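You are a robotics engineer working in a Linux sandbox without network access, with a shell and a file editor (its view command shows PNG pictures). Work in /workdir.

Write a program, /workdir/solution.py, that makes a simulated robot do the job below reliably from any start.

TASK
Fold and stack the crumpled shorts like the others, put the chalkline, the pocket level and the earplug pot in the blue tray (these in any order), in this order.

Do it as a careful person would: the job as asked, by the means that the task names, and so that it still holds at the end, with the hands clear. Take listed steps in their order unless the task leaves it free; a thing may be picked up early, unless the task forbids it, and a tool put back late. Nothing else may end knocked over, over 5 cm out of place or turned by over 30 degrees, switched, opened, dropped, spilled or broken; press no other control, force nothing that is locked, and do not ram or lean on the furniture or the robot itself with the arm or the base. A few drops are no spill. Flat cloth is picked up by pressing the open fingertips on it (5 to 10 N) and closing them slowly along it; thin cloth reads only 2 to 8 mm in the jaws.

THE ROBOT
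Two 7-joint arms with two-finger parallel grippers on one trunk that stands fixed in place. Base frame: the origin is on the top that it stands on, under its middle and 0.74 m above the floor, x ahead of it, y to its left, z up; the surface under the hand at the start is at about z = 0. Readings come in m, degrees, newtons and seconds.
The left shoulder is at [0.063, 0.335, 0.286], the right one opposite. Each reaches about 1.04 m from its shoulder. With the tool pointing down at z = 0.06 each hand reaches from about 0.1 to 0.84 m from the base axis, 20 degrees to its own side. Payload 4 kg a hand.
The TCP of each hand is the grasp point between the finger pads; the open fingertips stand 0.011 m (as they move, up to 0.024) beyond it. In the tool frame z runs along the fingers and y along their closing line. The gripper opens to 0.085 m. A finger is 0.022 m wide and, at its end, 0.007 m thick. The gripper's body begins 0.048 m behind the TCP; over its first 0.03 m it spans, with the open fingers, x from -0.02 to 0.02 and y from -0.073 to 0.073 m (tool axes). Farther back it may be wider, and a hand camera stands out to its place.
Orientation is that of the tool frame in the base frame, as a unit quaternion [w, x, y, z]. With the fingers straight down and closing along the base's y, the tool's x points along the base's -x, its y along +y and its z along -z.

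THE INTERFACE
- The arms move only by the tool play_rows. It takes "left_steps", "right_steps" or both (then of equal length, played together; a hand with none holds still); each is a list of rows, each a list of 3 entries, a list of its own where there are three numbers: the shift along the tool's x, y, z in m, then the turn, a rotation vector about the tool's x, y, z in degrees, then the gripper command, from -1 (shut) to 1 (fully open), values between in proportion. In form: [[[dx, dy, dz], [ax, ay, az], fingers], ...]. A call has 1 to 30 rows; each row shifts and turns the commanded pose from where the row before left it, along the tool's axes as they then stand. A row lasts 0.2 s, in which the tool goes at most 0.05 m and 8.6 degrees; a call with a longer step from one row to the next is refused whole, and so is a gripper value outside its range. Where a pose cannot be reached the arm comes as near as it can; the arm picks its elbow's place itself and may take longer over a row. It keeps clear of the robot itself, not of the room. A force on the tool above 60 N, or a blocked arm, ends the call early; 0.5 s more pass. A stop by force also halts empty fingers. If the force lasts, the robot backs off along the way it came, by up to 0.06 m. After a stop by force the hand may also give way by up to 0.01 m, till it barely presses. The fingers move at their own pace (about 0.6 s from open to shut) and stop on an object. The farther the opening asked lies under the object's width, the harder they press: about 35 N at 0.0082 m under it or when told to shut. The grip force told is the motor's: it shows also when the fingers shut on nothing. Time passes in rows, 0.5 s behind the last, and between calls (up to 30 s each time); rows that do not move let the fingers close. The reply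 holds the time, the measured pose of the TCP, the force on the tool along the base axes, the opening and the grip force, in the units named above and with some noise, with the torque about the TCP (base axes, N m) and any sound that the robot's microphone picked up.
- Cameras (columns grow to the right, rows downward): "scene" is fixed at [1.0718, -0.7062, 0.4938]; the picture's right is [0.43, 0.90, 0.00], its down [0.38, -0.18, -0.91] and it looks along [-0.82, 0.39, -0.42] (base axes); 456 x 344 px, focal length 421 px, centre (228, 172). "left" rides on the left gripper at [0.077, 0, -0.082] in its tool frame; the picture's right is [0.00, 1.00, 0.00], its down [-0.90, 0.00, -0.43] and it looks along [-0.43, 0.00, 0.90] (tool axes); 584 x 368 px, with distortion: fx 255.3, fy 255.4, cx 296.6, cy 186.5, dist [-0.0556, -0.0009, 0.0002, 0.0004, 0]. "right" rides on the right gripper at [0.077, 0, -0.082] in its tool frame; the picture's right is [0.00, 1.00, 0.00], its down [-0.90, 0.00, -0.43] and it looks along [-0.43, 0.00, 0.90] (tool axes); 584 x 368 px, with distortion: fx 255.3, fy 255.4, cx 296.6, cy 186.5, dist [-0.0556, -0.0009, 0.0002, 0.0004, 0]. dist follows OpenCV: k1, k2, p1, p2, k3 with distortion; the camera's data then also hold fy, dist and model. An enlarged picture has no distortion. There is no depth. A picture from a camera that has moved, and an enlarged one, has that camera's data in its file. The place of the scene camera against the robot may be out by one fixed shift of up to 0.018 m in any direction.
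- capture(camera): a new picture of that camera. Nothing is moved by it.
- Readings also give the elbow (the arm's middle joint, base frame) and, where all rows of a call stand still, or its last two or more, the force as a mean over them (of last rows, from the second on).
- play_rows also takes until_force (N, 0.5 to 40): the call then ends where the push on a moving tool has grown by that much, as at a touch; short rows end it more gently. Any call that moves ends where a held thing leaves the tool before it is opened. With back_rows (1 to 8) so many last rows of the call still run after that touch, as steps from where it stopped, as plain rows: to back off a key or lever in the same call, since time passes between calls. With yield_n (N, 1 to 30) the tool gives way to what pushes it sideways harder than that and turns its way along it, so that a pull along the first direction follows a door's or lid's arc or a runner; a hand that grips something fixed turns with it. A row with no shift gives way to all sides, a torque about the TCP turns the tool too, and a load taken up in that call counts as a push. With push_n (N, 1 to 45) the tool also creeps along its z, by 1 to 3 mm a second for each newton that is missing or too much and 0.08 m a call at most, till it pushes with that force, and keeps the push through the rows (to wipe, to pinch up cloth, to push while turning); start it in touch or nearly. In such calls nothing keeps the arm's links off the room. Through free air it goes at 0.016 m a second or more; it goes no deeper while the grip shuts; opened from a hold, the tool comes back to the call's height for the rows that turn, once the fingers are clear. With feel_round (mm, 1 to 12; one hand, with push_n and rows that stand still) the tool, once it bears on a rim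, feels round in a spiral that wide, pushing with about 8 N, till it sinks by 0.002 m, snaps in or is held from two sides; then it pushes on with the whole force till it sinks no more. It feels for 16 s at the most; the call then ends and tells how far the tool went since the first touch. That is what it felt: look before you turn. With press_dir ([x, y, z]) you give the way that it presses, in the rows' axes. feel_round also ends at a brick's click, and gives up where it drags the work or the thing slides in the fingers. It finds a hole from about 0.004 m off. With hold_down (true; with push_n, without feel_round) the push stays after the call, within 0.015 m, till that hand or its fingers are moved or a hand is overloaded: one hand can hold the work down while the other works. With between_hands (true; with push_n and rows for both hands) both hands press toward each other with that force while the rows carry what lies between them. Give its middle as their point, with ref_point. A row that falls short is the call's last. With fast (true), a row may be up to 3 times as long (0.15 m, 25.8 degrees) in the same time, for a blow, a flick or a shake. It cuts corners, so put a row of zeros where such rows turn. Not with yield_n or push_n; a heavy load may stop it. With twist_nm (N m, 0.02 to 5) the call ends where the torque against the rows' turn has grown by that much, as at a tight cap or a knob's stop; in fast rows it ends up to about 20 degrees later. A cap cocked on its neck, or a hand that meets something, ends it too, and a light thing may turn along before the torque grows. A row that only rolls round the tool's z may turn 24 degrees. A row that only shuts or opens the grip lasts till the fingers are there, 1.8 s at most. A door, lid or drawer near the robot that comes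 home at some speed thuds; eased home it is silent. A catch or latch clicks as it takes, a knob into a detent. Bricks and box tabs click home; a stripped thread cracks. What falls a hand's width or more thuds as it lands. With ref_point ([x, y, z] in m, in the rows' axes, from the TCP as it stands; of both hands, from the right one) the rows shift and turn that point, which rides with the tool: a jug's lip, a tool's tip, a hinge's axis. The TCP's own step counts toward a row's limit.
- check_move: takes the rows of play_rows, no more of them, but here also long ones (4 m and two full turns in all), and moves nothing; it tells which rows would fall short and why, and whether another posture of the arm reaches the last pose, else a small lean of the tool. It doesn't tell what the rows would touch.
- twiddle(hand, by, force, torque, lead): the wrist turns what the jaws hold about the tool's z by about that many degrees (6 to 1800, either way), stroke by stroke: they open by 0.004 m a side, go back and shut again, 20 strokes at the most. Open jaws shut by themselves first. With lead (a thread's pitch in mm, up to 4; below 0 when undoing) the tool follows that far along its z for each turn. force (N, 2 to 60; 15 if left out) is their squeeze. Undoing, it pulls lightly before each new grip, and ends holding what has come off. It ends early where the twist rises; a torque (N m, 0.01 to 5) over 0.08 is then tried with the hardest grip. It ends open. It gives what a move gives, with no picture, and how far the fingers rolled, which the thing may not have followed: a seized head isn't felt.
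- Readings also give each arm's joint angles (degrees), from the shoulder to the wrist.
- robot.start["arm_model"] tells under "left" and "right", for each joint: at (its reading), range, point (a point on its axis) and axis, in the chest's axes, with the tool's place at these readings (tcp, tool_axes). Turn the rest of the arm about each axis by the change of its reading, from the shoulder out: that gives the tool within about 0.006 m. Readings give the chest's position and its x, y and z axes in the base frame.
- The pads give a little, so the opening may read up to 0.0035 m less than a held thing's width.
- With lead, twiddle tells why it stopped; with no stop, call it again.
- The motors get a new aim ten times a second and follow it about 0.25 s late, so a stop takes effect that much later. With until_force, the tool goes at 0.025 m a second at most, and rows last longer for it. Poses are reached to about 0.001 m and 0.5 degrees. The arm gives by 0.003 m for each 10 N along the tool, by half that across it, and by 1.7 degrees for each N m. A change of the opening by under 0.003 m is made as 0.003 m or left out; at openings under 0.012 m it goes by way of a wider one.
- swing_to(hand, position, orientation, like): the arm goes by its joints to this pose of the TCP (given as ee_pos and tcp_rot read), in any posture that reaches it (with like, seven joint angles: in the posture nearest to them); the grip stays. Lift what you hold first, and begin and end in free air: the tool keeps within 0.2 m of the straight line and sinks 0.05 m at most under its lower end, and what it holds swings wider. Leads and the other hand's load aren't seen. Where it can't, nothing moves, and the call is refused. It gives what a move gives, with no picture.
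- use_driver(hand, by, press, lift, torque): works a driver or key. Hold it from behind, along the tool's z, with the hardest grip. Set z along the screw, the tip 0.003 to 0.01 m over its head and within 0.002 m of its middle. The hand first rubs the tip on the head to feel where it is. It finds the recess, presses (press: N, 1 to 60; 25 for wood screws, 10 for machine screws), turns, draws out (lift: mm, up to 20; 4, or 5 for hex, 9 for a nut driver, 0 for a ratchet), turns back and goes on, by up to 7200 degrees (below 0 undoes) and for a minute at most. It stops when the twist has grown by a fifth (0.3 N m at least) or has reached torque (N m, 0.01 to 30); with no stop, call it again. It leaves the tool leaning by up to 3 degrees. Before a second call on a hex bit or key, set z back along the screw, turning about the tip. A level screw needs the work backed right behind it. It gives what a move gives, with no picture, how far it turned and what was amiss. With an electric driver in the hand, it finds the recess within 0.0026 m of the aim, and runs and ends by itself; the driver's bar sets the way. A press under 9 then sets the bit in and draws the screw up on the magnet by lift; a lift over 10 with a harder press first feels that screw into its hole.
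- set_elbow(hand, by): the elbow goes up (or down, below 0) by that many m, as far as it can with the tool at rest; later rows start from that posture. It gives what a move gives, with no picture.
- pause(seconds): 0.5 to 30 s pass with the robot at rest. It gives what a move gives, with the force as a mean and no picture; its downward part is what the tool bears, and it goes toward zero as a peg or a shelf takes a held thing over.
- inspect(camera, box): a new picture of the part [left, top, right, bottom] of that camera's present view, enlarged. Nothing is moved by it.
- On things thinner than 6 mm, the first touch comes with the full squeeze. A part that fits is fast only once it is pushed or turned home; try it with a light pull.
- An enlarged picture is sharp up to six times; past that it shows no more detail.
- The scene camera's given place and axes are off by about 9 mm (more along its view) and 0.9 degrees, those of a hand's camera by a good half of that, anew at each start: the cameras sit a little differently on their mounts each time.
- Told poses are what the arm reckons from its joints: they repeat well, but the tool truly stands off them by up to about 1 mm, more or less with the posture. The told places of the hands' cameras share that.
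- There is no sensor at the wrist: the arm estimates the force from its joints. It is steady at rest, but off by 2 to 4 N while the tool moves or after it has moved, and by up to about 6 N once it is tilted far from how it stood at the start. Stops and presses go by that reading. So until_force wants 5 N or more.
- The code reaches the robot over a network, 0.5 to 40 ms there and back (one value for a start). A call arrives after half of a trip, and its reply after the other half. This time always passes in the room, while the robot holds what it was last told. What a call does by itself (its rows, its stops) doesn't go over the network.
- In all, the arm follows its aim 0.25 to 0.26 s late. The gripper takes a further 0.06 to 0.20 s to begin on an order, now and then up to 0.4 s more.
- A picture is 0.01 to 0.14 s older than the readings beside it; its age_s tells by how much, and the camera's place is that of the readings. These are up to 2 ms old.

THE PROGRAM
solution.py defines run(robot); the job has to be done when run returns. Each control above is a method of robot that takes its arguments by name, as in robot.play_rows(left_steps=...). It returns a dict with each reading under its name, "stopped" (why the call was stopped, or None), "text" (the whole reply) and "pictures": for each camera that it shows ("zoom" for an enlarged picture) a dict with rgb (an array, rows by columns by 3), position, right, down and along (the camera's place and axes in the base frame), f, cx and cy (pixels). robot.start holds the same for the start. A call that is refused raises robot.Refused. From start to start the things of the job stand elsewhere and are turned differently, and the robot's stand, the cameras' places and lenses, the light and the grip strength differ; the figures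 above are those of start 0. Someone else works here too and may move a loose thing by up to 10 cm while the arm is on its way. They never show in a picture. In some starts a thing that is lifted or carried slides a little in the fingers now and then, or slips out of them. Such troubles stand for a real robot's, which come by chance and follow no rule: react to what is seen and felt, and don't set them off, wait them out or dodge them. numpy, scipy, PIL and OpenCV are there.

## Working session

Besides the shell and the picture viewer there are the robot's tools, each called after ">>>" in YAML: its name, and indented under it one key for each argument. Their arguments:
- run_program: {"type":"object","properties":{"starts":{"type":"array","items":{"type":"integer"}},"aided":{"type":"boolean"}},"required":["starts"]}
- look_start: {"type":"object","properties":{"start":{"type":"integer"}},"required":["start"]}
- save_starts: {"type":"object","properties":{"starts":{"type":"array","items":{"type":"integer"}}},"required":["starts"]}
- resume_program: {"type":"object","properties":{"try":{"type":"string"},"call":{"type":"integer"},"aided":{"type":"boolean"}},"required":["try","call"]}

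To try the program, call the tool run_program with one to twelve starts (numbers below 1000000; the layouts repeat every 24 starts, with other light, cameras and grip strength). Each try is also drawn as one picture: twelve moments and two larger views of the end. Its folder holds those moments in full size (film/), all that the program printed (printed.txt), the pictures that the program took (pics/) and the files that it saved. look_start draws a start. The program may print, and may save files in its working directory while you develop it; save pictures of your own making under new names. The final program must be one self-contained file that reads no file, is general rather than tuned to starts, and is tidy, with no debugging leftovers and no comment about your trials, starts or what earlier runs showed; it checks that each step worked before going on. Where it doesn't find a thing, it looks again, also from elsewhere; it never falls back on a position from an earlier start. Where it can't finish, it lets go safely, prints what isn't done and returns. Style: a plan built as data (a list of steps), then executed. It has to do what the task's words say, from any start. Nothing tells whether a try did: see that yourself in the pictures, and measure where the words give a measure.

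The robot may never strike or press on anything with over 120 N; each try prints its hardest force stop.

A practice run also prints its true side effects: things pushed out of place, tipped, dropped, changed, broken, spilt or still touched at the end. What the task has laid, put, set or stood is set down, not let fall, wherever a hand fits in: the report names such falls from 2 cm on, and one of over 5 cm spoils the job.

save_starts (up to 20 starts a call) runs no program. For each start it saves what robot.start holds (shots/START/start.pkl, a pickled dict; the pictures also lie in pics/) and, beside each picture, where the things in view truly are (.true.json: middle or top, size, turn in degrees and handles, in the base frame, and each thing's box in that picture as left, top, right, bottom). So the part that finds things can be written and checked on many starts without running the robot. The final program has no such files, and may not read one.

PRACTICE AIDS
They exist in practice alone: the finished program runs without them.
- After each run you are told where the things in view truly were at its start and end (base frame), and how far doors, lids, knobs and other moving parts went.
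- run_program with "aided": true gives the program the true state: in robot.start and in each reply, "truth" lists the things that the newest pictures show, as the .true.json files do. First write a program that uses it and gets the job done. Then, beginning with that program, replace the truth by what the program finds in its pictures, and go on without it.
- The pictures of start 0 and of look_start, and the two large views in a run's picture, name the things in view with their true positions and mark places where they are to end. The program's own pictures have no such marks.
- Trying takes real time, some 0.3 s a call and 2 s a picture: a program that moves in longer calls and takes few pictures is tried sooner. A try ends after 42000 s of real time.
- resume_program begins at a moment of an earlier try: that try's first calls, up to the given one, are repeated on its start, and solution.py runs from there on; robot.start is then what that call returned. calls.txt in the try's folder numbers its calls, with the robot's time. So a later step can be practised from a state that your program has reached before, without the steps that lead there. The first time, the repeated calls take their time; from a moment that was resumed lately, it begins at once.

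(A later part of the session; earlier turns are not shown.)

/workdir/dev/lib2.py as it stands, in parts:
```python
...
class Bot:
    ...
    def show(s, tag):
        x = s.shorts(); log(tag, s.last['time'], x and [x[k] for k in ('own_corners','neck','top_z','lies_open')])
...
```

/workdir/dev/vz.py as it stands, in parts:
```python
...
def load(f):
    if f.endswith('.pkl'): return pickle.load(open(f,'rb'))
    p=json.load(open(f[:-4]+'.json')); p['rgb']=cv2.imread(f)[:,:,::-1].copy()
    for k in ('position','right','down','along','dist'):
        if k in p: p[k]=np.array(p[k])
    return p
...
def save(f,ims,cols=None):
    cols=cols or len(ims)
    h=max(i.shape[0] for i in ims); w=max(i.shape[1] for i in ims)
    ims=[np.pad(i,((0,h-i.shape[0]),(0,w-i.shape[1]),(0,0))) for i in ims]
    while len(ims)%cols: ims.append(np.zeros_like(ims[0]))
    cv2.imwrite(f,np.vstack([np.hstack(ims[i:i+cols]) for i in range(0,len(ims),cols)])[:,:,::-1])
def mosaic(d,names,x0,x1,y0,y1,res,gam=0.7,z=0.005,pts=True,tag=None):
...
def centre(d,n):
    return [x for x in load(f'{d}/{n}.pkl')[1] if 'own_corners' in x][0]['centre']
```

>>> run_program:
  starts: [1,2,3,4,5,6,7,10,12,14,15,17]
  aided: true

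```text
start 1: the program crashed; ended at 131 s after 52 calls; force stops 0; side effects: none; picture: runs/008_start1/film.png
truly, at the start (base frame, m): green work shorts middle [0.576, -0.66, 0.033], its own corners (two of the hem, then the upper outer ends) [[0.624, -0.681, 0.001], [0.649, -0.566, 0.001], [0.548, -0.525, 0.003], [0.484, -0.663, 0.003]], the middle of its top edge [0.58, -0.58, 0.001], 18% lying open; chalkline middle [0.164, 0.099, 0.023], turned 167.0 degrees; blue tray top [0.269, 0.237, 0.013], turned 1.0 degrees; pocket level middle [0.277, 0.002, 0.019], turned 71.0 degrees; earplug pot middle [0.201, -0.002, 0.029], turned -107.0 degrees; folded green shorts middle [0.544, 0.194, 0.024], turned 91.0 degrees; folded green shorts middle [0.563, 0.208, 0.008], turned 89.0 degrees
truly, at the end (base frame, m): green work shorts middle [0.409, -0.321, 0.024], its own corners (two of the hem, then the upper outer ends) [[0.535, -0.433, 0.016], [0.347, -0.269, 0.001], [0.418, -0.193, 0.023], [0.535, -0.314, 0.004]], the middle of its top edge [0.498, -0.283, 0.033], 25% lying open; chalkline middle [0.164, 0.099, 0.023], turned 167.0 degrees; blue tray top [0.269, 0.237, 0.013], turned 1.0 degrees; pocket level middle [0.277, 0.002, 0.019], turned 71.0 degrees; earplug pot middle [0.201, -0.002, 0.029], turned -107.0 degrees; blue tray middle [0.269, 0.237, 0.029], turned 1.0 degrees; pocket job board middle [0.27, 0.152, 0.005], turned 1.0 degrees; folded green shorts middle [0.541, 0.198, 0.024], turned 92.0 degrees; folded green shorts middle [0.56, 0.212, 0.008], turned 90.0 degrees
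Traceback (most recent call last):
  File "solution.py", line 235, in run
    u0=np.percentile(U[(V>0.04)&(V<0.14)&(U<0.1)],50); near=np.abs(U-u0-0.255)<0.01; v0,v1=V[near].min(),V[near].max(); log('cross',u0,v0,v1)
                                                                                           ~~~~~~~~~~~^^
ValueError: zero-size array to reduction operation minimum which has no identity

start 2: the program crashed; ended at 122 s after 50 calls; force stops 0; side effects: none; picture: runs/008_start2/film.png
truly, at the start (base frame, m): green work shorts middle [0.557, -0.561, 0.033], its own corners (two of the hem, then the upper outer ends) [[0.609, -0.552, 0.001], [0.564, -0.442, 0.001], [0.458, -0.466, 0.003], [0.482, -0.615, 0.003]], the middle of its top edge [0.515, -0.493, 0.001], 18% lying open; chalkline middle [0.211, 0.199, 0.023], turned 2.0 degrees; blue tray top [0.265, 0.331, 0.013], turned -4.0 degrees; pocket level middle [0.254, 0.082, 0.019], turned 32.0 degrees; earplug pot middle [0.163, 0.108, 0.029], turned 93.0 degrees; folded green shorts middle [0.544, 0.294, 0.024], turned 91.0 degrees; folded green shorts middle [0.563, 0.308, 0.008], turned 89.0 degrees; pocket job board middle [0.259, 0.246, 0.005], turned -4.0 degrees; blue tray middle [0.265, 0.331, 0.029], turned -4.0 degrees
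truly, at the end (base frame, m): green work shorts middle [0.478, -0.041, 0.007], its own corners (two of the hem, then the upper outer ends) [[0.727, 0.101, 0.002], [0.712, 0.086, 0.016], [0.276, 0.027, 0.024], [0.248, 0.01, 0.014]], the middle of its top edge [0.25, -0.14, 0.025], 48% lying open; chalkline middle [0.211, 0.199, 0.023], turned 2.0 degrees; blue tray top [0.265, 0.331, 0.013], turned -4.0 degrees; pocket level middle [0.254, 0.082, 0.019], turned 32.0 degrees; earplug pot middle [0.163, 0.108, 0.029], turned 93.0 degrees; pocket job board middle [0.259, 0.246, 0.005], turned -4.0 degrees; folded green shorts middle [0.544, 0.294, 0.024], turned 91.0 degrees; folded green shorts middle [0.563, 0.308, 0.008], turned 89.0 degrees; blue tray middle [0.265, 0.331, 0.029], turned -4.0 degrees
Traceback (most recent call last):
  File "solution.py", line 235, in run
    u0=np.percentile(U[(V>0.04)&(V<0.14)&(U<0.1)],50); near=np.abs(U-u0-0.255)<0.01; v0,v1=V[near].min(),V[near].max(); log('cross',u0,v0,v1)
IndexError: index -1 is out of bounds for axis 0 with size 0

start 3: the program ran to its end; ended at 173 s after 69 calls; force stops 0; side effects: none; picture: runs/008_start3/film.png
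truly, at the start (base frame, m): green work shorts middle [0.568, -0.73, 0.033], its own corners (two of the hem, then the upper outer ends) [[0.62, -0.727, 0.001], [0.589, -0.613, 0.001], [0.481, -0.624, 0.003], [0.487, -0.775, 0.003]], the middle of its top edge [0.534, -0.658, 0.001], 18% lying open; chalkline middle [0.169, 0.01, 0.023], turned 25.0 degrees; blue tray top [0.272, 0.138, 0.013], turned -1.0 degrees; pocket level middle [0.216, -0.11, 0.019], turned 117.0 degrees; earplug pot middle [0.336, -0.033, 0.029], turned -1.0 degrees; folded green shorts middle [0.544, 0.1, 0.024], turned 90.0 degrees; folded green shorts middle [0.564, 0.114, 0.008], turned 87.0 degrees; pocket job board middle [0.27, 0.053, 0.005], turned -1.0 degrees; blue tray middle [0.272, 0.138, 0.029], turned -1.0 degrees
truly, at the end (base frame, m): green work shorts middle [0.552, 0.077, 0.043], its own corners (two of the hem, then the upper outer ends) [[0.503, 0.264, 0.035], [0.486, 0.218, 0.045], [0.408, 0.097, 0.055], [0.41, 0.103, 0.038]], the middle of its top edge [0.397, -0.049, 0.044], 31% lying open; chalkline middle [0.169, 0.01, 0.023], turned 25.0 degrees; blue tray top [0.272, 0.138, 0.013], turned -1.0 degrees; pocket level middle [0.216, -0.109, 0.019], turned 117.0 degrees; earplug pot middle [0.336, -0.033, 0.029], turned -1.0 degrees; blue tray middle [0.272, 0.138, 0.029], turned -1.0 degrees; folded green shorts middle [0.544, 0.101, 0.024], turned 90.0 degrees; pocket job board middle [0.27, 0.053, 0.005], turned -1.0 degrees; folded green shorts middle [0.563, 0.114, 0.008], turned 87.0 degrees

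start 4: the program ran to its end; ended at 148 s after 62 calls; force stops 1, the hardest at 83 N; side effects: none; picture: runs/008_start4/film.png
truly, at the start (base frame, m): green work shorts middle [0.566, -0.799, 0.033], its own corners (two of the hem, then the upper outer ends) [[0.618, -0.787, 0.001], [0.568, -0.68, 0.001], [0.463, -0.708, 0.003], [0.495, -0.857, 0.003]], the middle of its top edge [0.521, -0.733, 0.001], 18% lying open; chalkline middle [0.232, -0.094, 0.023], turned 8.0 degrees; blue tray top [0.272, 0.042, 0.013], turned 2.0 degrees; pocket level middle [0.254, -0.212, 0.019], turned -82.0 degrees; earplug pot middle [0.318, -0.1, 0.029], turned 151.0 degrees; folded green shorts middle [0.544, -0.006, 0.024], turned 91.0 degrees; folded green shorts middle [0.563, 0.008, 0.008], turned 89.0 degrees; pocket job board middle [0.274, -0.043, 0.005], turned 2.0 degrees; blue tray middle [0.272, 0.042, 0.029], turned 2.0 degrees
truly, at the end (base frame, m): green work shorts middle [0.425, -0.297, 0.023], its own corners (two of the hem, then the upper outer ends) [[0.443, -0.437, 0.001], [0.62, -0.233, 0.018], [0.458, -0.326, 0.021], [0.35, -0.122, 0.025]], the middle of its top edge [0.362, -0.26, 0.007], 32% lying open; chalkline middle [0.232, -0.094, 0.023], turned 8.0 degrees; blue tray top [0.272, 0.042, 0.013], turned 2.0 degrees; pocket level middle [0.254, -0.204, 0.019], turned -83.0 degrees; earplug pot middle [0.318, -0.1, 0.029], turned 151.0 degrees; blue tray middle [0.272, 0.042, 0.029], turned 2.0 degrees; folded green shorts middle [0.544, -0.006, 0.024], turned 91.0 degrees; pocket job board middle [0.274, -0.043, 0.005], turned 2.0 degrees; folded green shorts middle [0.563, 0.008, 0.008], turned 89.0 degrees

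start 5: the program crashed; ended at 128 s after 57 calls; force stops 0; side effects: none; picture: runs/008_start5/film.png
truly, at the start (base frame, m): green work shorts middle [0.576, -0.529, 0.033], its own corners (two of the hem, then the upper outer ends) [[0.629, -0.53, 0.001], [0.606, -0.414, 0.001], [0.497, -0.417, 0.003], [0.492, -0.568, 0.003]], the middle of its top edge [0.548, -0.454, 0.001], 18% lying open; chalkline middle [0.236, 0.243, 0.023], turned -22.0 degrees; blue tray top [0.269, 0.374, 0.013], turned -5.0 degrees; pocket level middle [0.177, 0.138, 0.019], turned -171.0 degrees; earplug pot middle [0.323, 0.199, 0.029], turned -5.0 degrees; pocket job board middle [0.262, 0.289, 0.005], turned -5.0 degrees; folded green shorts middle [0.544, 0.294, 0.024], turned 91.0 degrees
truly, at the end (base frame, m): green work shorts middle [0.427, -0.046, 0.011], its own corners (two of the hem, then the upper outer ends) [[0.475, 0.071, 0.014], [0.704, 0.112, 0.029], [0.243, 0.015, 0.02], [0.228, -0.007, 0.006]], the middle of its top edge [0.241, -0.129, 0.015], 46% lying open; chalkline middle [0.236, 0.243, 0.023], turned -22.0 degrees; blue tray top [0.269, 0.374, 0.013], turned -5.0 degrees; pocket level middle [0.177, 0.138, 0.019], turned -171.0 degrees; earplug pot middle [0.323, 0.199, 0.029], turned -5.0 degrees; folded green shorts middle [0.544, 0.294, 0.024], turned 91.0 degrees; folded green shorts middle [0.563, 0.308, 0.008], turned 89.0 degrees; pocket job board middle [0.262, 0.289, 0.005], turned -5.0 degrees; blue tray middle [0.269, 0.374, 0.029], turned -5.0 degrees
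Traceback (most recent call last):
  File "solution.py", line 235, in run
    u0=np.percentile(U[(V>0.04)&(V<0.14)&(U<0.1)],50); near=np.abs(U-u0-0.255)<0.01; v0,v1=V[near].min(),V[near].max(); log('cross',u0,v0,v1)
IndexError: index -1 is out of bounds for axis 0 with size 0

start 6: the program ran to its end; ended at 165 s after 62 calls; force stops 0; side effects: none; picture: runs/008_start6/film.png
truly, at the start (base frame, m): green work shorts middle [0.561, -0.472, 0.033], its own corners (two of the hem, then the upper outer ends) [[0.613, -0.47, 0.001], [0.583, -0.355, 0.001], [0.474, -0.365, 0.003], [0.48, -0.517, 0.003]], the middle of its top edge [0.528, -0.4, 0.001], 18% lying open; chalkline middle [0.236, 0.21, 0.023], turned 6.0 degrees; blue tray top [0.28, 0.345, 0.013], turned 0.0 degrees; pocket level middle [0.179, 0.133, 0.019], turned -158.0 degrees; earplug pot middle [0.327, 0.192, 0.029], turned 77.0 degrees; pocket job board middle [0.28, 0.26, 0.005], turned 0.0 degrees; folded green shorts middle [0.544, 0.294, 0.024], turned 91.0 degrees; blue tray middle [0.28, 0.345, 0.029], turned 0.0 degrees; folded green shorts middle [0.563, 0.308, 0.008], turned 89.0 degrees
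truly, at the end (base frame, m): green work shorts middle [0.504, 0.214, 0.04], its own corners (two of the hem, then the upper outer ends) [[0.532, 0.122, 0.002], [0.593, 0.289, 0.034], [0.348, 0.336, 0.034], [0.427, 0.021, 0.005]], the middle of its top edge [0.353, 0.156, 0.012], 39% lying open; chalkline middle [0.236, 0.21, 0.023], turned 6.0 degrees; blue tray top [0.28, 0.345, 0.013], turned 0.0 degrees; pocket level middle [0.179, 0.133, 0.019], turned -158.0 degrees; earplug pot middle [0.308, 0.247, 0.03], turned 4.0 degrees; blue tray middle [0.28, 0.345, 0.029], turned 0.0 degrees; folded green shorts middle [0.544, 0.294, 0.024], turned 91.0 degrees; pocket job board middle [0.28, 0.26, 0.005], turned 0.0 degrees; folded green shorts middle [0.563, 0.308, 0.008], turned 89.0 degrees

start 7: the program crashed; ended at 144 s after 58 calls; force stops 0; side effects: none; picture: runs/008_start7/film.png
truly, at the start (base frame, m): green work shorts middle [0.499, -0.502, 0.033], its own corners (two of the hem, then the upper outer ends) [[0.549, -0.519, 0.001], [0.563, -0.402, 0.001], [0.458, -0.371, 0.003], [0.407, -0.514, 0.003]], the middle of its top edge [0.495, -0.423, 0.001], 18% lying open; chalkline middle [0.193, 0.239, 0.023], turned -97.0 degrees; blue tray top [0.26, 0.388, 0.013], turned -3.0 degrees; pocket level middle [0.219, 0.136, 0.019], turned -141.0 degrees; earplug pot middle [0.32, 0.215, 0.029], turned -3.0 degrees; folded green shorts middle [0.548, 0.335, 0.024], turned 91.0 degrees; folded green shorts middle [0.567, 0.35, 0.008], turned 88.0 degrees; pocket job board middle [0.256, 0.303, 0.005], turned -3.0 degrees; blue tray middle [0.26, 0.388, 0.029], turned -3.0 degrees
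truly, at the end (base frame, m): green work shorts middle [0.431, -0.038, 0.018], its own corners (two of the hem, then the upper outer ends) [[0.502, -0.183, 0.002], [0.665, -0.02, 0.006], [0.508, -0.055, 0.002], [0.228, -0.048, 0.006]], the middle of its top edge [0.418, -0.045, 0.002], 38% lying open; chalkline middle [0.193, 0.239, 0.023], turned -97.0 degrees; blue tray top [0.26, 0.388, 0.013], turned -3.0 degrees; pocket level middle [0.219, 0.136, 0.019], turned -141.0 degrees; earplug pot middle [0.32, 0.215, 0.029], turned -3.0 degrees; blue tray middle [0.26, 0.388, 0.029], turned -3.0 degrees; pocket job board middle [0.256, 0.303, 0.005], turned -3.0 degrees; folded green shorts middle [0.548, 0.335, 0.024], turned 91.0 degrees; folded green shorts middle [0.567, 0.35, 0.008], turned 88.0 degrees
Traceback (most recent call last):
  File "solution.py", line 235, in run
    u0=np.percentile(U[(V>0.04)&(V<0.14)&(U<0.1)],50); near=np.abs(U-u0-0.255)<0.01; v0,v1=V[near].min(),V[near].max(); log('cross',u0,v0,v1)
                                                                                           ~~~~~~~~~~~^^
ValueError: zero-size array to reduction operation minimum which has no identity

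start 10: the program crashed; ended at 146 s after 57 calls; force stops 0; side effects: none; picture: runs/008_start10/film.png
truly, at the start (base frame, m): green work shorts middle [0.491, -0.586, 0.033], its own corners (two of the hem, then the upper outer ends) [[0.543, -0.598, 0.001], [0.543, -0.479, 0.001], [0.436, -0.461, 0.003], [0.402, -0.608, 0.003]], the middle of its top edge [0.478, -0.508, 0.001], 18% lying open; chalkline middle [0.219, 0.193, 0.023], turned 9.0 degrees; blue tray top [0.256, 0.33, 0.013], turned 3.0 degrees; pocket level middle [0.214, 0.086, 0.019], turned 64.0 degrees; earplug pot middle [0.333, 0.163, 0.029], turned 3.0 degrees; folded green shorts middle [0.542, 0.288, 0.024], turned 91.0 degrees; folded green shorts middle [0.561, 0.303, 0.008], turned 88.0 degrees; pocket job board middle [0.26, 0.245, 0.005], turned 3.0 degrees; blue tray middle [0.256, 0.33, 0.029], turned 3.0 degrees
truly, at the end (base frame, m): green work shorts middle [0.47, -0.185, 0.024], its own corners (two of the hem, then the upper outer ends) [[0.709, -0.134, 0.007], [0.588, -0.187, 0.007], [0.339, -0.209, 0.011], [0.263, -0.181, 0.02]], the middle of its top edge [0.311, -0.154, 0.002], 25% lying open; chalkline middle [0.219, 0.193, 0.023], turned 9.0 degrees; blue tray top [0.256, 0.33, 0.013], turned 3.0 degrees; pocket level middle [0.214, 0.086, 0.019], turned 64.0 degrees; earplug pot middle [0.333, 0.163, 0.029], turned 3.0 degrees; blue tray middle [0.256, 0.33, 0.029], turned 3.0 degrees; pocket job board middle [0.26, 0.245, 0.005], turned 3.0 degrees; folded green shorts middle [0.542, 0.288, 0.024], turned 91.0 degrees; folded green shorts middle [0.561, 0.303, 0.008], turned 88.0 degrees
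Traceback (most recent call last):
  File "solution.py", line 235, in run
    u0=np.percentile(U[(V>0.04)&(V<0.14)&(U<0.1)],50); near=np.abs(U-u0-0.255)<0.01; v0,v1=V[near].min(),V[near].max(); log('cross',u0,v0,v1)
                                                                                           ~~~~~~~~~~~^^
ValueError: zero-size array to reduction operation minimum which has no identity

start 12: the program ran to its end; ended at 160 s after 70 calls; force stops 0; side effects: none; picture: runs/008_start12/film.png
truly, at the start (base frame, m): green work shorts middle [0.519, -0.532, 0.033], its own corners (two of the hem, then the upper outer ends) [[0.569, -0.547, 0.001], [0.577, -0.429, 0.001], [0.471, -0.403, 0.003], [0.428, -0.548, 0.003]], the middle of its top edge [0.511, -0.453, 0.001], 18% lying open; chalkline middle [0.163, 0.228, 0.023], turned -96.0 degrees; blue tray top [0.245, 0.376, 0.013], turned 1.0 degrees; pocket level middle [0.237, 0.145, 0.019], turned 103.0 degrees; earplug pot middle [0.317, 0.207, 0.029], turned 1.0 degrees; folded green shorts middle [0.531, 0.21, 0.024], turned 91.0 degrees; folded green shorts middle [0.55, 0.225, 0.008], turned 89.0 degrees; pocket job board middle [0.247, 0.291, 0.005], turned 1.0 degrees; blue tray middle [0.245, 0.376, 0.029], turned 1.0 degrees
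truly, at the end (base frame, m): green work shorts middle [0.501, 0.19, 0.037], its own corners (two of the hem, then the upper outer ends) [[0.658, 0.029, 0.018], [0.585, 0.481, 0.005], [0.6, 0.068, 0.037], [0.419, 0.01, 0.014]], the middle of its top edge [0.54, 0.023, 0.028], 43% lying open; chalkline middle [0.163, 0.228, 0.023], turned -96.0 degrees; blue tray top [0.245, 0.376, 0.013], turned 1.0 degrees; pocket level middle [0.237, 0.145, 0.019], turned 103.0 degrees; earplug pot middle [0.317, 0.207, 0.029], turned 1.0 degrees; folded green shorts middle [0.531, 0.21, 0.024], turned 91.0 degrees; folded green shorts middle [0.549, 0.225, 0.008], turned 89.0 degrees; pocket job board middle [0.247, 0.291, 0.005], turned 1.0 degrees; blue tray middle [0.245, 0.376, 0.029], turned 1.0 degrees

start 14: the program ran to its end; ended at 151 s after 62 calls; force stops 0; side effects: none; picture: runs/008_start14/film.png
truly, at the start (base frame, m): green work shorts middle [0.558, -0.558, 0.033], its own corners (two of the hem, then the upper outer ends) [[0.603, -0.586, 0.001], [0.643, -0.475, 0.001], [0.548, -0.421, 0.003], [0.466, -0.549, 0.003]], the middle of its top edge [0.572, -0.48, 0.001], 18% lying open; chalkline middle [0.165, 0.125, 0.023], turned -58.0 degrees; blue tray top [0.27, 0.369, 0.013], turned 2.0 degrees; pocket level middle [0.308, 0.116, 0.019], turned -100.0 degrees; earplug pot middle [0.12, 0.201, 0.02], turned 96.0 degrees; folded green shorts middle [0.544, 0.294, 0.024], turned 91.0 degrees; folded green shorts middle [0.563, 0.308, 0.008], turned 89.0 degrees; pocket job board middle [0.272, 0.284, 0.005], turned 2.0 degrees; blue tray middle [0.27, 0.369, 0.029], turned 2.0 degrees
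truly, at the end (base frame, m): green work shorts middle [0.519, 0.18, 0.041], its own corners (two of the hem, then the upper outer ends) [[0.5, 0.01, 0.013], [0.505, 0.371, 0.039], [0.437, 0.321, 0.071], [0.369, 0.106, 0.003]], the middle of its top edge [0.405, 0.211, 0.032], 38% lying open; chalkline middle [0.165, 0.125, 0.023], turned -58.0 degrees; blue tray top [0.27, 0.369, 0.013], turned 2.0 degrees; pocket level middle [0.308, 0.114, 0.019], turned -100.0 degrees; earplug pot middle [0.12, 0.201, 0.02], turned 96.0 degrees; folded green shorts middle [0.544, 0.294, 0.024], turned 91.0 degrees; blue tray middle [0.27, 0.369, 0.029], turned 2.0 degrees; pocket job board middle [0.272, 0.284, 0.005], turned 2.0 degrees; folded green shorts middle [0.563, 0.308, 0.008], turned 89.0 degrees

start 15: the program ran to its end; ended at 165 s after 69 calls; force stops 0; side effects: none; picture: runs/008_start15/film.png
truly, at the start (base frame, m): green work shorts middle [0.489, -0.587, 0.033], its own corners (two of the hem, then the upper outer ends) [[0.542, -0.591, 0.001], [0.527, -0.474, 0.001], [0.419, -0.469, 0.003], [0.403, -0.62, 0.003]], the middle of its top edge [0.466, -0.51, 0.001], 18% lying open; chalkline middle [0.215, 0.211, 0.023], turned 10.0 degrees; blue tray top [0.249, 0.348, 0.013], turned 4.0 degrees; pocket level middle [0.262, 0.099, 0.019], turned -115.0 degrees; earplug pot middle [0.329, 0.183, 0.029], turned 4.0 degrees; folded green shorts middle [0.544, 0.293, 0.024], turned 91.0 degrees; folded green shorts middle [0.563, 0.308, 0.008], turned 89.0 degrees; pocket job board middle [0.255, 0.264, 0.005], turned 4.0 degrees; blue tray middle [0.249, 0.348, 0.029], turned 4.0 degrees
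truly, at the end (base frame, m): green work shorts middle [0.506, 0.354, 0.041], its own corners (two of the hem, then the upper outer ends) [[0.481, 0.462, 0.016], [0.585, 0.144, 0.046], [0.38, 0.213, 0.008], [0.46, 0.538, 0.008]], the middle of its top edge [0.429, 0.369, 0.014], 33% lying open; chalkline middle [0.215, 0.211, 0.023], turned 10.0 degrees; blue tray top [0.249, 0.348, 0.013], turned 4.0 degrees; pocket level middle [0.262, 0.099, 0.019], turned -115.0 degrees; earplug pot middle [0.329, 0.183, 0.029], turned 4.0 degrees; folded green shorts middle [0.544, 0.293, 0.024], turned 91.0 degrees; blue tray middle [0.249, 0.348, 0.029], turned 4.0 degrees; folded green shorts middle [0.563, 0.308, 0.008], turned 89.0 degrees; pocket job board middle [0.255, 0.264, 0.005], turned 4.0 degrees

start 17: the program crashed; ended at 117 s after 50 calls; force stops 0; side effects: none; picture: runs/008_start17/film.png
truly, at the start (base frame, m): green work shorts middle [0.553, -0.565, 0.033], its own corners (two of the hem, then the upper outer ends) [[0.605, -0.572, 0.001], [0.596, -0.454, 0.001], [0.487, -0.445, 0.003], [0.466, -0.595, 0.003]], the middle of its top edge [0.533, -0.488, 0.001], 18% lying open; chalkline middle [0.246, 0.201, 0.023], turned 4.0 degrees; blue tray top [0.272, 0.324, 0.013], turned -2.0 degrees; pocket level middle [0.261, 0.087, 0.019], turned 172.0 degrees; earplug pot middle [0.334, 0.152, 0.029], turned -2.0 degrees; folded green shorts middle [0.544, 0.294, 0.024], turned 91.0 degrees; folded green shorts middle [0.563, 0.308, 0.008], turned 89.0 degrees; pocket job board middle [0.269, 0.239, 0.005], turned -2.0 degrees; blue tray middle [0.272, 0.324, 0.029], turned -2.0 degrees
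truly, at the end (base frame, m): green work shorts middle [0.484, -0.037, 0.009], its own corners (two of the hem, then the upper outer ends) [[0.712, 0.072, 0.002], [0.707, 0.123, 0.021], [0.261, 0.014, 0.02], [0.247, 0.002, 0.015]], the middle of its top edge [0.264, -0.157, 0.023], 45% lying open; chalkline middle [0.246, 0.201, 0.023], turned 4.0 degrees; blue tray top [0.272, 0.324, 0.013], turned -2.0 degrees; pocket level middle [0.261, 0.087, 0.019], turned 172.0 degrees; earplug pot middle [0.334, 0.152, 0.029], turned -2.0 degrees; pocket job board middle [0.269, 0.239, 0.005], turned -2.0 degrees; folded green shorts middle [0.544, 0.294, 0.024], turned 91.0 degrees; folded green shorts middle [0.563, 0.308, 0.008], turned 89.0 degrees; blue tray middle [0.272, 0.324, 0.029], turned -2.0 degrees
Traceback (most recent call last):
  File "solution.py", line 235, in run
    u0=np.percentile(U[(V>0.04)&(V<0.14)&(U<0.1)],50); near=np.abs(U-u0-0.255)<0.01; v0,v1=V[near].min(),V[near].max(); log('cross',u0,v0,v1)
IndexError: index -1 is out of bounds for axis 0 with size 0
```

```bash
cd /workdir
cat > dev/show.py <<'E'
import sys,os; sys.path.insert(0,'/workdir/dev')
from vz import *
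# show.py RUN names starts cols res
run,names,starts,cols,res=sys.argv[1],sys.argv[2].split(','),sys.argv[3].split(','),int(sys.argv[4]),float(sys.argv[5])
ims=[]
for s in starts:
    d=f'runs/{run}_start{s}'
    for n in names:
        if not os.path.exists(f'{d}/{n}.pkl'): ims.append(np.zeros((10,10,3),'u1')); continue
        try: c=centre(d,n)
        except Exception: c=load(f'{d}/{n}.pkl')[0]['position']
        ims.append(mosaic(d,[n],0.17,0.79,c[1]-0.36,c[1]+0.36,res,tag=f'{s} {n}'))
save('v/a.png',ims,cols)
E
python dev/show.py 008 s1 3,5,6,10,1,2,4,7,12,14,15,17 4 0.0017
```

```text
(no output)
```

View /workdir/v/a.png

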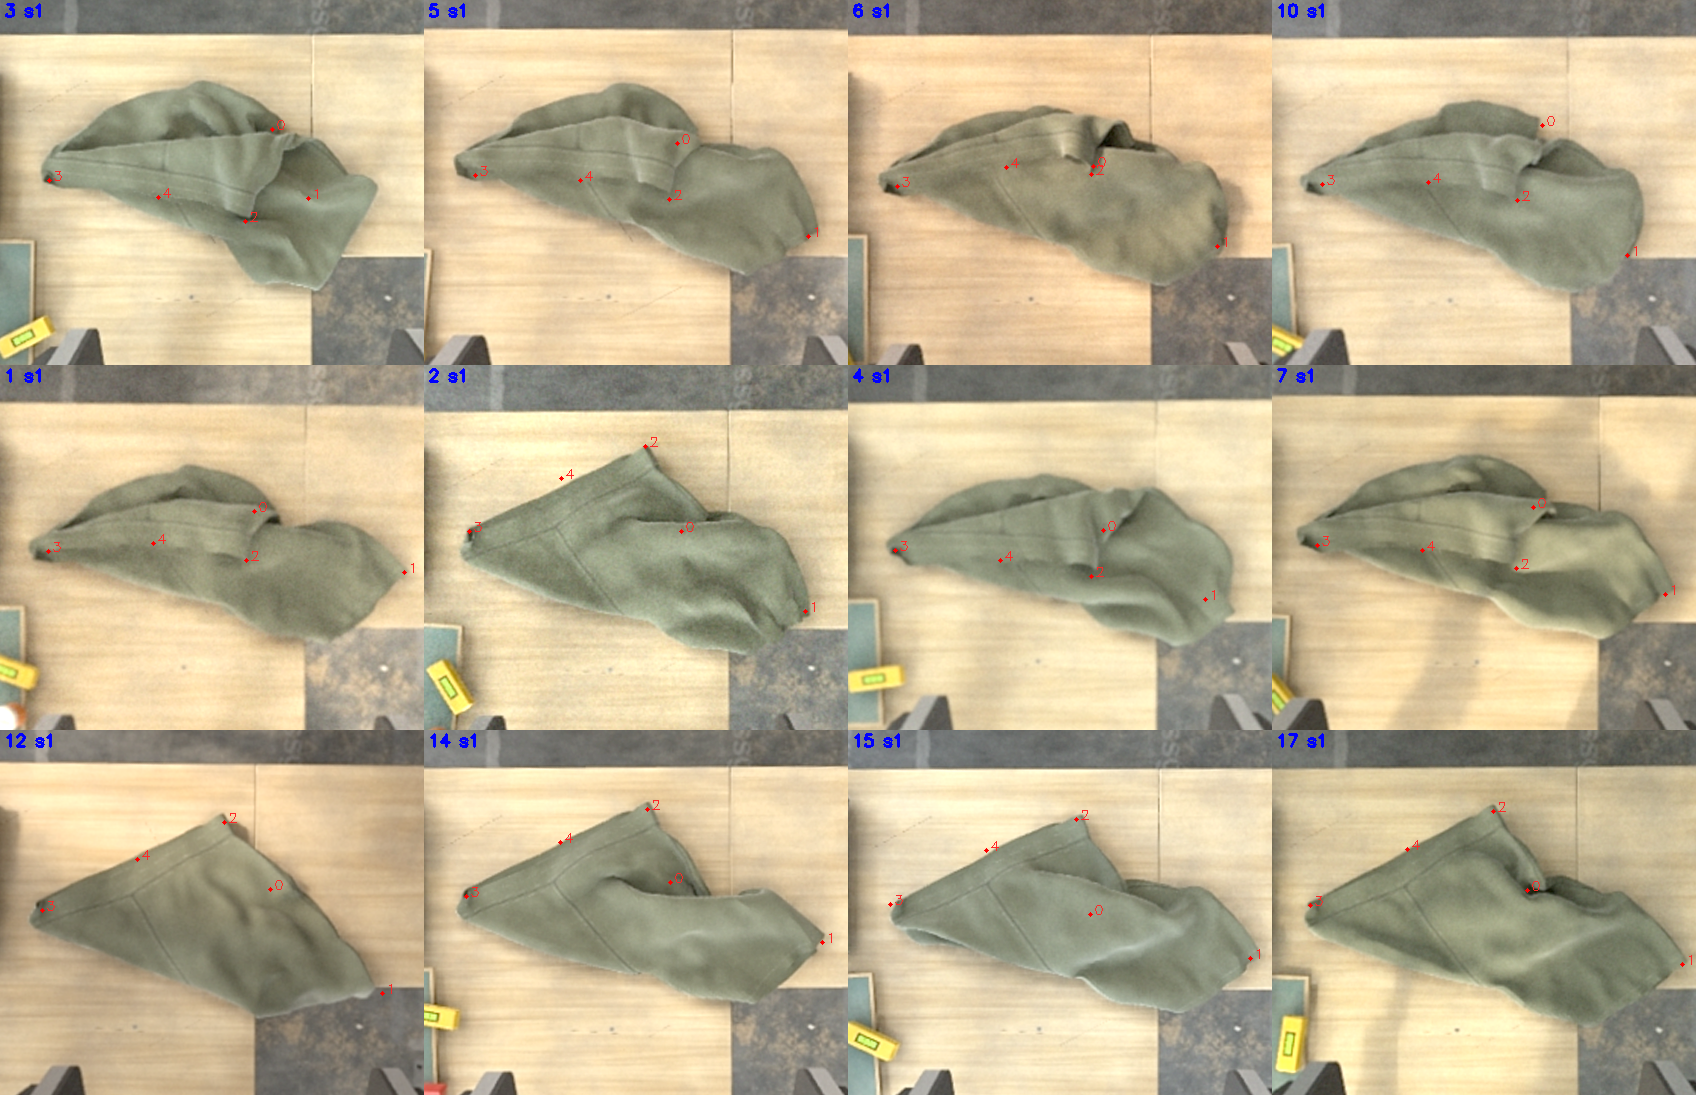

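```bash
cd /workdir; python dev/show.py 008 s2,s3,s4,s5 2,17,12,14,15,3 8 0.0029; cat runs/008_start17/log.txt | cut -c1-190 | grep -v '^s[0-9]\|^hang\|^laid\|^home'
```

```text
shut right t 15.8 dt 2.5 dz 0.0071 lean 0 [-0.5, -0.1, 6.5] 0.0026 37.7
held  28.6 [(0.0851, 0.1, [1.0, -1.3, -0.2]), (0.0023, 37.5, [0.1, -2.0, 1.8])]
grips [0.492 0.068] -122.69743804069122 [ 0.66  -0.244] 166.24005378455408
shut left t 40.7 dt 2.5 dz 0.0042 lean 0 [0.0, -4.1, 7.4] 0.0026 37.6
shut right t 40.7 dt 2.5 dz 0.0055 lean 0 [-2.5, 1.1, 6.9] 0.0023 37.7
short left 0.007 [ 0.618 -0.026  0.533] [ 0.618 -0.024  0.54 ]
STOP stopped in row 6 (left hand): the force on the tool changed 
span 0.328 True
held taut 48.2 [(0.0026, 37.5, [-0.7, -5.8, 0.0]), (0.0023, 37.5, [-0.1, 2.6, -2.3])]
held down 53.0 [(0.0026, 37.6, [3.0, -1.9, -1.1]), (0.0023, 38.1, [1.8, 2.5, 0.8])]
held BA 61.8 [(0.0347, 0.0, [1.6, -0.9, -0.5]), (0.0023, 37.9, [1.0, -1.3, -1.0])]
HG [ 0.47 -0.41] 94.92778045868532 [0.718 0.074] -154.57199320733477
shut right t 73.4 dt 2.1 dz 0.0050 lean 0 [0.9, 1.3, 6.4] 0.0026 38.0
short right 0.007 [0.704 0.067 0.035] [0.704 0.067 0.042]
held HG 79.4 [(0.0851, 0.0, [1.1, -1.1, -1.6]), (0.0026, 37.5, [-0.6, -0.3, -1.3])]
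shut left t 93.5 dt 6.5 dz 0.0080 lean 0 [2.2, -1.5, 6.7] 0.0069 10.5
shut right t 93.5 dt 6.5 dz 0.0063 lean 13 [0.1, -0.1, 7.4] 0.005 37.9
short right 0.007 [ 0.688 -0.109  0.336] [ 0.688 -0.11   0.344]
right hand row 8 (row 8: joint 4 at its end (1 is at the shoulder); short by 0.006 m and 0.0 degrees) [37.4, 11.2, -27.1, 120.0, -39.7, 9.2, -37.5] [19.7, 59.3, 40.8, 2.7, -40.2, 108.8, -6.1
short right 0.008 [ 0.718 -0.105  0.339] [ 0.725 -0.104  0.341]
span 0.471 False
held taut 105.0 [(0.0059, 5.8, [3.0, -2.9, -0.8]), (0.0043, 37.8, [-1.6, -1.1, -2.8])]
held laid3 110.7 [(0.0056, 5.2, [1.1, -2.5, 0.3]), (0.0043, 37.6, [2.0, 0.9, 0.1])]
left hand  row 2 (row 2: the arm would meet the other arm; short by 0.005 m and 0.0 degrees) [19.5, 26.4, -33.7, 135.3, 14.7, 5.7, -74.5] [59.8, 74.8, 55.9, 33.9, -24.2, 70.6, -26.4]
short left 0.039 [0.258 0.023 0.095] [0.257 0.03  0.133]
short right 0.032 [0.678 0.112 0.097] [0.671 0.116 0.128]
left hand  row 1 (row 1: the arm would meet the other arm; short by 0.021 m and 3.0 degrees) [15.3, 25.9, -37.1, 135.0, 15.2, 8.0, -72.5] [50.3, 60.8, 8.4, 47.4, 24.7, 64.8, -44.6]
short left 0.414 [0.26  0.03  0.101] [0.35  0.344 0.354]
short right 0.614 [0.653 0.09  0.128] [ 0.323 -0.206  0.554]
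```

View /workdir/v/a.png

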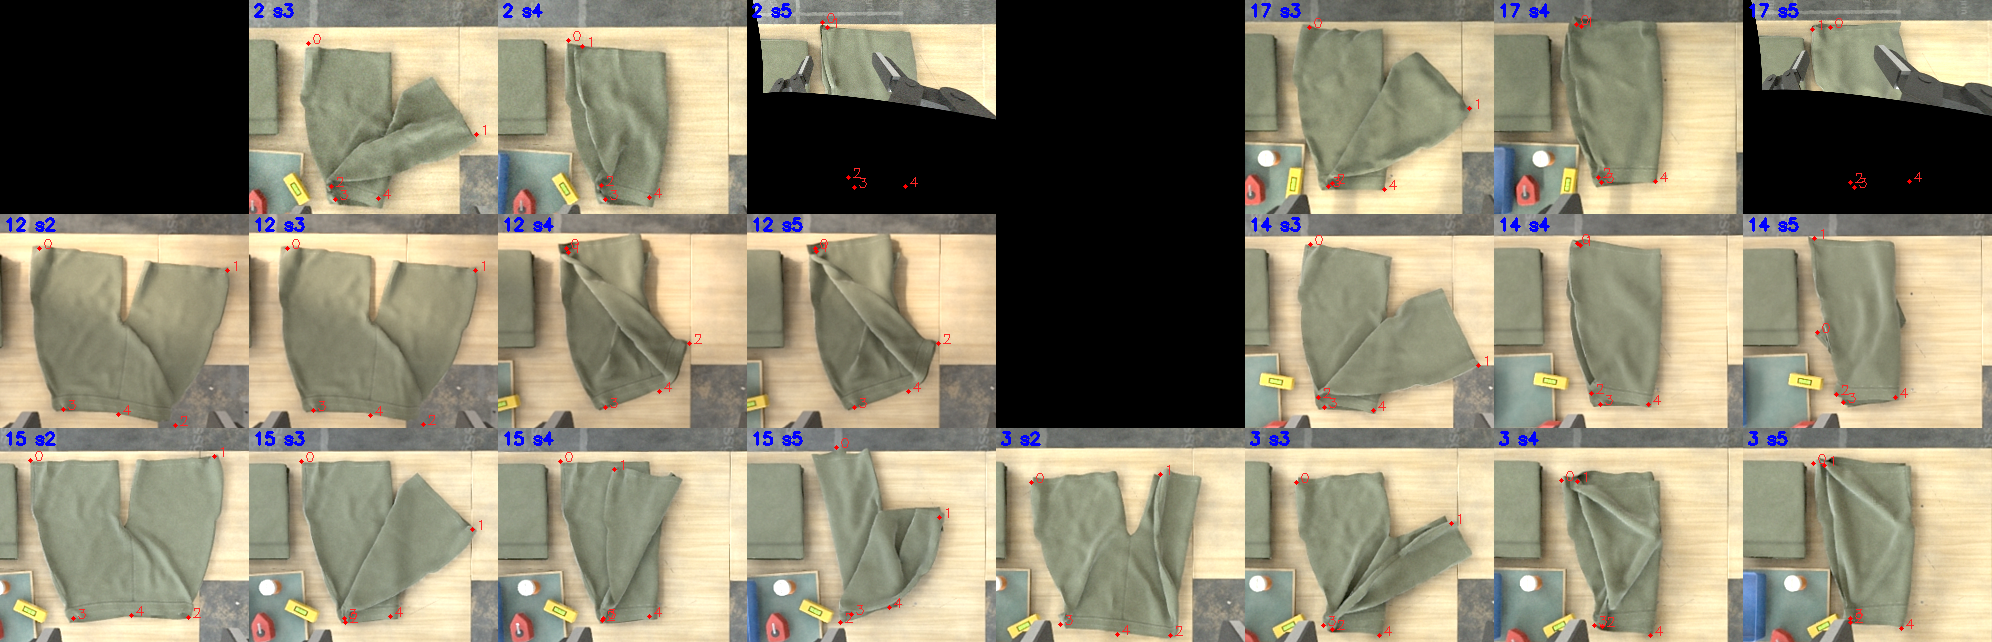

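```bash
cd /workdir; cat > t.py <<'E'
import sys; sys.path.insert(0,'dev')
from vz import *
ims=[]
for s,n in ((2,'s4'),(17,'s4'),(14,'s4'),(15,'s4'),(15,'s2'),(3,'s6')):
    d=f'runs/008_start{s}'; c=centre(d,n); w=0.32 if n=='s2' else 0.2
    im=mosaic(d,[n],0.2,0.76,c[1]-w,c[1]+w,0.0012,tag=f'{s} {n}',z=0.045 if n=='s6' else 0.008); ims.append(im)
cv2.imwrite('v/a.png',np.hstack(ims)[:,:,::-1])
E
python t.py; tail -1 runs/008_start3/log.txt; for s in 2 12 14 15 3 4; do echo == $s; grep -v '^s[0-9]\|^hang\|^laid\|^home\|^grips\|^{\|^short .* 0.00' runs/008_start$s/log.txt | sed -e 's/, \[[^]]*\])/)/g' -e 's/\[[^]]*\] //' | cut -c1-100 | tr '\n' ';' | cut -c1-1500; echo; done
```

```text
{'name': 'green work shorts', 'centre': [0.552, 0.077, 0.043], 'corners': [[0.503, 0.264, 0.035], [0.398, -0.05, 0.035], [0.667, -0.053, 0.058], [0.665, 0.231, 0.046]], 'top_z': 0.069, 'own_corners': [[0.503, 0.264, 0.035], [0.486, 0.218, 0.045], [0.408, 0.097, 0.055], [0.41, 0.103, 0.038]], 'lies_open': 0.31, 'neck': [0.397, -0.049, 0.044]}
== 2
shut right t 15.1 dt 7.4 dz 0.0062 lean 0 0.0029 14.6;held  31.7 [(0.0851, 0.0), (0.0029, 14.1)];shut left t 42.9 dt 3.8 dz 0.0046 lean 0 0.004 33.6;shut right t 42.9 dt 3.8 dz 0.0046 lean 0 0.0029 33.7;STOP stopped in row 7 (left hand): the force on the tool changed ;span 0.340 True;held taut 51.7 [(0.0036, 34.1), (0.0029, 33.6)];held down 57.0 [(0.0036, 34.2), (0.0029, 33.2)];held BA 65.5 [(0.0355, 0.0), (0.0029, 33.8)];HG 75.6301023541666 [0.646 0.062] -124.98449365950584;shut right t 77.3 dt 8.5 dz 0.0036 lean 0 0.0032 9.4;held HG 89.7 [(0.0851, 0.0), (0.0029, 7.7)];shut left t 103.2 dt 3.5 dz 0.0066 lean 0 0.0076 24.1;shut right t 103.2 dt 3.5 dz 0.0066 lean 0 0.0029 33.8;STOP stopped in row 7 (right hand): the force on the tool changed;span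 0.455 True;held taut 111.5 [(0.004, 34.3), (0.0029, 33.6)];held laid3 116.1 [(0.004, 33.7), (0.0029, 33.8)];left hand  row 2 (row 2: the arm would meet the other arm; short by 0.004 m and 0.0 degrees) [59.7, ;short left 0.037 [0.257 0.029 0.133];short right 0.032 [0.666 0.118 0.129];left hand  row 1 (row 1: the arm would meet the other arm; short by 0.021 m and 3.0 degrees) [49.7, ;short left 0.413 [0.35  0.344 0.354];short right 0.612 [ 0.323 -0.206  0.554];

== 12
shut right t 16.7 dt 2.9 dz 0.0065 lean 0 0.0025 43.3;held  30.6 [(0.0853, 0.0), (0.0025, 43.6)];shut left t 45.1 dt 2.1 dz 0.0063 lean 0 0.0036 44.1;shut right t 45.1 dt 2.1 dz 0.0042 lean 0 0.0014 43.8;STOP stopped in row 7 (left hand): the force on the tool changed ;span 0.344 True;held taut 52.5 [(0.0029, 43.9), (0.0014, 43.8)];held down 59.0 [(0.0029, 44.2), (0.0014, 43.4)];shut right t 73.2 dt 2.2 dz -0.0007 lean 23 0.0 29.7;held BA 78.1 [(0.0853, 0.1), (0.0, 29.9)];HG 132.97775721289992 [ 0.69  -0.028] -142.78410363912658;shut right t 90.8 dt 2.4 dz 0.0033 lean 0 0.0025 43.7;held HG 97.1 [(0.0853, 0.0), (0.0025, 43.3)];left hand  row 9 (row 9: the arm would meet the other arm; short by 0.03 m and 3.0 degrees) [5.6, 36;short left 0.144 [ 0.323 -0.177  0.224];short right 0.14 [ 0.691 -0.006  0.244];STOP stopped in row 6 (left hand): the arm was blocked (arm near ;left hand  row 5 (row 5: the arm would meet the other arm; short by 0.014 m and 3.0 degrees) [9.2, 5;left hand  row 6 (row 6: the arm would meet the other arm; short by 0.015 m and 2.0 degrees) [9.5, 7;short left 0.088 [ 0.346 -0.258  0.029];short right 0.074 [ 0.688 -0.027  0.029];shut left t 115.4 dt 2.2 dz 0.0766 lean 0 0.0 34.9;shut right t 115.4 dt 2.2 dz 0.0658 lean 0 0.0 30.2;right hand row 6 (row 6: joint 4 at its end (1 is at the shoulder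); short by 0.004 m and 0.0 degrees;short right 0.013 [ 0.715 -0.187  0.348];span 0.458 False;held taut 123.0 [(0.0, 35.4), (0.0, 30.4)];held laid3 126.8 [(0.0, 35.4), 

== 14
shut right t 15.7 dt 3.7 dz 0.0063 lean 0 0.0027 18.9;held  29.9 [(0.0853, 0.0), (0.0027, 18.7)];shut left t 41.3 dt 8.1 dz 0.0055 lean 0 0.0032 27.2;shut right t 41.3 dt 8.1 dz 0.0045 lean 0 0.008 3.2;STOP stopped in row 9 (right hand): the force on the tool changed;span 0.358 True;held taut 55.0 [(0.0027, 26.4), (0.0025, 22.6)];held down 60.4 [(0.0032, 26.3), (0.0027, 22.4)];held BA 69.7 [(0.0352, 0.1), (0.0025, 21.3)];HG 76.24005378449863 [0.698 0.04 ] -149.0200764889519;shut right t 81.8 dt 3.7 dz 0.0033 lean 0 0.0035 22.2;held HG 89.4 [(0.0853, 0.1), (0.0035, 23.5)];shut left t 103.1 dt 3.7 dz 0.0083 lean 0 0.0073 14.7;shut right t 103.1 dt 3.7 dz 0.0075 lean 6 0.0032 26.8;right hand row 7 (row 7: joint 4 at its end (1 is at the shoulder); short by 0.004 m and 0.0 degrees;span 0.466 False;held taut 111.3 [(0.0065, 13.2), (0.0027, 26.7)];held laid3 116.8 [(0.006, 12.0), (0.0025, 26.8)];left hand  row 3 (row 3: the arm would meet the other arm; short by 0.027 m and 0.0 degrees) [59.7, ;short left 0.027 [0.256 0.03  0.133];cross -0.015499704702749499 -0.0234316523503129 0.21246508796043195;shut left t 129.4 dt 8.1 dz 0.0075 lean 0 0.0035 26.4;shut right t 129.4 dt 8.1 dz 0.0090 lean 0 0.0065 13.7;held over 141.8 [(0.0035, 26.2), (0.0027, 4.3)];held piled 145.2 [(0.0035, 26.6), (0.0027, 4.3)];

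== 15
shut right t 15.8 dt 7.7 dz 0.0067 lean 0 0.0032 11.8;held  34.7 [(0.0852, 0.0), (0.0029, 11.2)];shut left t 49.6 dt 3.9 dz 0.0040 lean 0 0.0032 30.0;shut right t 49.6 dt 3.9 dz 0.0046 lean 0 0.0029 30.3;STOP stopped in row 7 (left hand): the force on the tool changed ;span 0.342 True;held taut 59.4 [(0.0032, 29.5), (0.0029, 29.8)];held down 65.6 [(0.0032, 29.6), (0.0029, 29.8)];shut right t 79.4 dt 3.9 dz 0.0036 lean 16 0.0072 20.3;held BA 86.1 [(0.0852, 0.2), (0.0075, 21.7)];HG 103.9486355153772 [0.688 0.092] -137.04280838999023;shut right t 96.7 dt 7.5 dz 0.0036 lean 0 0.0036 8.3;right hand row 10 (row 10: joint 1 at its end (1 is at the shoulder); short by 0.012 m and 1.0 degre;short right 0.205 [0.677 0.082 0.042];held HG 107.5 [(0.0852, 0.1), (0.0036, 8.2)];right hand row 1 (row 1: joint 1 at its end (1 is at the shoulder); short by 0.022 m and 0.0 degrees;short right 0.089 [ 0.616 -0.081  0.251];shut left t 119.5 dt 3.7 dz 0.0083 lean 0 0.0085 20.7;shut right t 119.5 dt 3.7 dz 0.0051 lean 0 0.0044 29.7;STOP stopped in row 7 (right hand): the force on the tool changed;span 0.451 True;held taut 128.8 [(0.0052, 29.9), (0.0044, 30.2)];held laid3 134.2 [(0.0052, 29.6), (0.0044, 29.6)];cross -4.274593468114429e-05 -0.20427893584858817 0.10963943646385867;shut left t 147.2 dt 3.4 dz 0.0073 lean 0 0.01 25.9;shut right t 147.2 dt 3.4 dz 0.0060 lean 0 0.0 22.8;held over 156.1 [(0.0081, 20.2), (0.0, 23.3)];held piled 159.4 [(0.0081, 19.7), (0.0, 23.4)];

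== 3
shut right t 20.6 dt 7.3 dz 0.0063 lean 0 0.0031 7.9;held  36.6 [(0.0853, 0.1), (0.0031, 7.6)];shut left t 49.0 dt 7.3 dz 0.0052 lean 0 0.0037 28.6;shut right t 49.0 dt 7.3 dz 0.0083 lean 0 0.0031 11.8;STOP stopped in row 5 (left hand): the force on the tool changed ;span 0.322 True;held taut 62.3 [(0.0037, 29.0), (0.0031, 11.5)];held down 67.6 [(0.0037, 29.0), (0.0031, 11.4)];shut right t 81.7 dt 3.7 dz 0.0039 lean 10 0.0037 29.0;held BA 88.1 [(0.0853, 0.0), (0.0037, 28.9)];HG 139.0045701485454 [ 0.64  -0.132] -142.9726979505136;shut right t 100.2 dt 3.1 dz 0.0054 lean 0 0.0019 29.0;held HG 106.6 [(0.0853, 0.1), (0.0015, 29.3)];left hand  row 9 (row 9: the arm would meet the other arm; short by 0.031 m and 4.0 degrees) [32.0, ;short left 0.092 [ 0.22  -0.132  0.224];short right 0.097 [ 0.644 -0.118  0.244];shut left t 125.2 dt 2.9 dz 0.0078 lean 0 0.0084 23.5;shut right t 125.2 dt 2.9 dz 0.0067 lean 0 0.0065 15.7;STOP stopped in row 5 (left hand): the arm was blocked (arm near ;span 0.433 True;held taut 132.6 [(0.0077, 20.7), (0.0065, 16.3)];held laid3 135.9 [(0.0071, 20.6), (0.0059, 15.4)];cross -0.0021752806351644357 0.0031219305412088427 0.2769655927235782;shut left t 149.7 dt 8.3 dz 0.0037 lean 0 0.0031 9.2;shut right t 149.7 dt 8.3 dz 0.0050 lean 0 0.0037 8.4;held over 163.1 [(0.0028, 6.7), (0.0028, 5.7)];held piled 166.6 [(0.0031, 7.9), (0.0028, 5.0)];

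== 4
shut right t 21.4 dt 2.5 dz 0.0070 lean 0 0.0028 23.9;held  33.0 [(0.0851, 0.0), (0.0028, 23.2)];pinch unreachable left [ 0.49  -0.247];left hand  row 4 (row 4: joint 4 at its end (1 is at the shoulder); short by 0.006 m and 4.0 degrees;short left 0.179 [ 0.502 -0.237  0.054];short right 0.156 [ 0.442 -0.576  0.053];left hand  row 1 (row 1: joint 4 at its end (1 is at the shoulder); short by 0.017 m and 6.0 degrees;short left 0.197 [ 0.502 -0.237  0.031];short right 0.162 [ 0.442 -0.576  0.03 ];shut left t 44.0 dt 2.1 dz 0.1702 lean 45 0.0 19.3;shut right t 44.0 dt 2.1 dz 0.1602 lean 0 0.0 17.8;span 0.380 False;held taut 54.4 [(0.0, 18.6), (0.0, 17.6)];held down 60.9 [(0.0, 18.5), (0.0, 17.4)];held BA 70.3 [(0.0347, 0.1), (0.0, 17.6)];HG 67.84934719173067 [ 0.51  -0.604] 126.51807432257685;shut right t 82.1 dt 2.5 dz 0.0041 lean 0 0.0024 23.6;held HG 88.2 [(0.0851, 0.0), (0.0024, 24.1)];shut left t 101.6 dt 2.7 dz 0.0032 lean 23 0.0021 23.8;shut right t 101.6 dt 2.7 dz 0.0125 lean 0 0.0066 14.3;left hand  row 7 (row 7: the arm would meet the other arm; short by 0.019 m and 7.0 degrees) [-7.3, ;short left 0.182 [ 0.291 -0.446  0.287];short right 0.204 [ 0.69  -0.408  0.344];STOP stopped in row 9 (right hand): the force on the tool changed;span 0.342 True;held taut 112.2 [(0.0021, 23.4), (0.0038, 7.6)];held laid3 116.5 [(0.0021, 23.6), (0.0038, 8.0)];cross -0.21234573899711265 -0.030676852949881338 0.08429098585770024;STOP stopped in row 12 (left hand): the arm was blocked (han
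```

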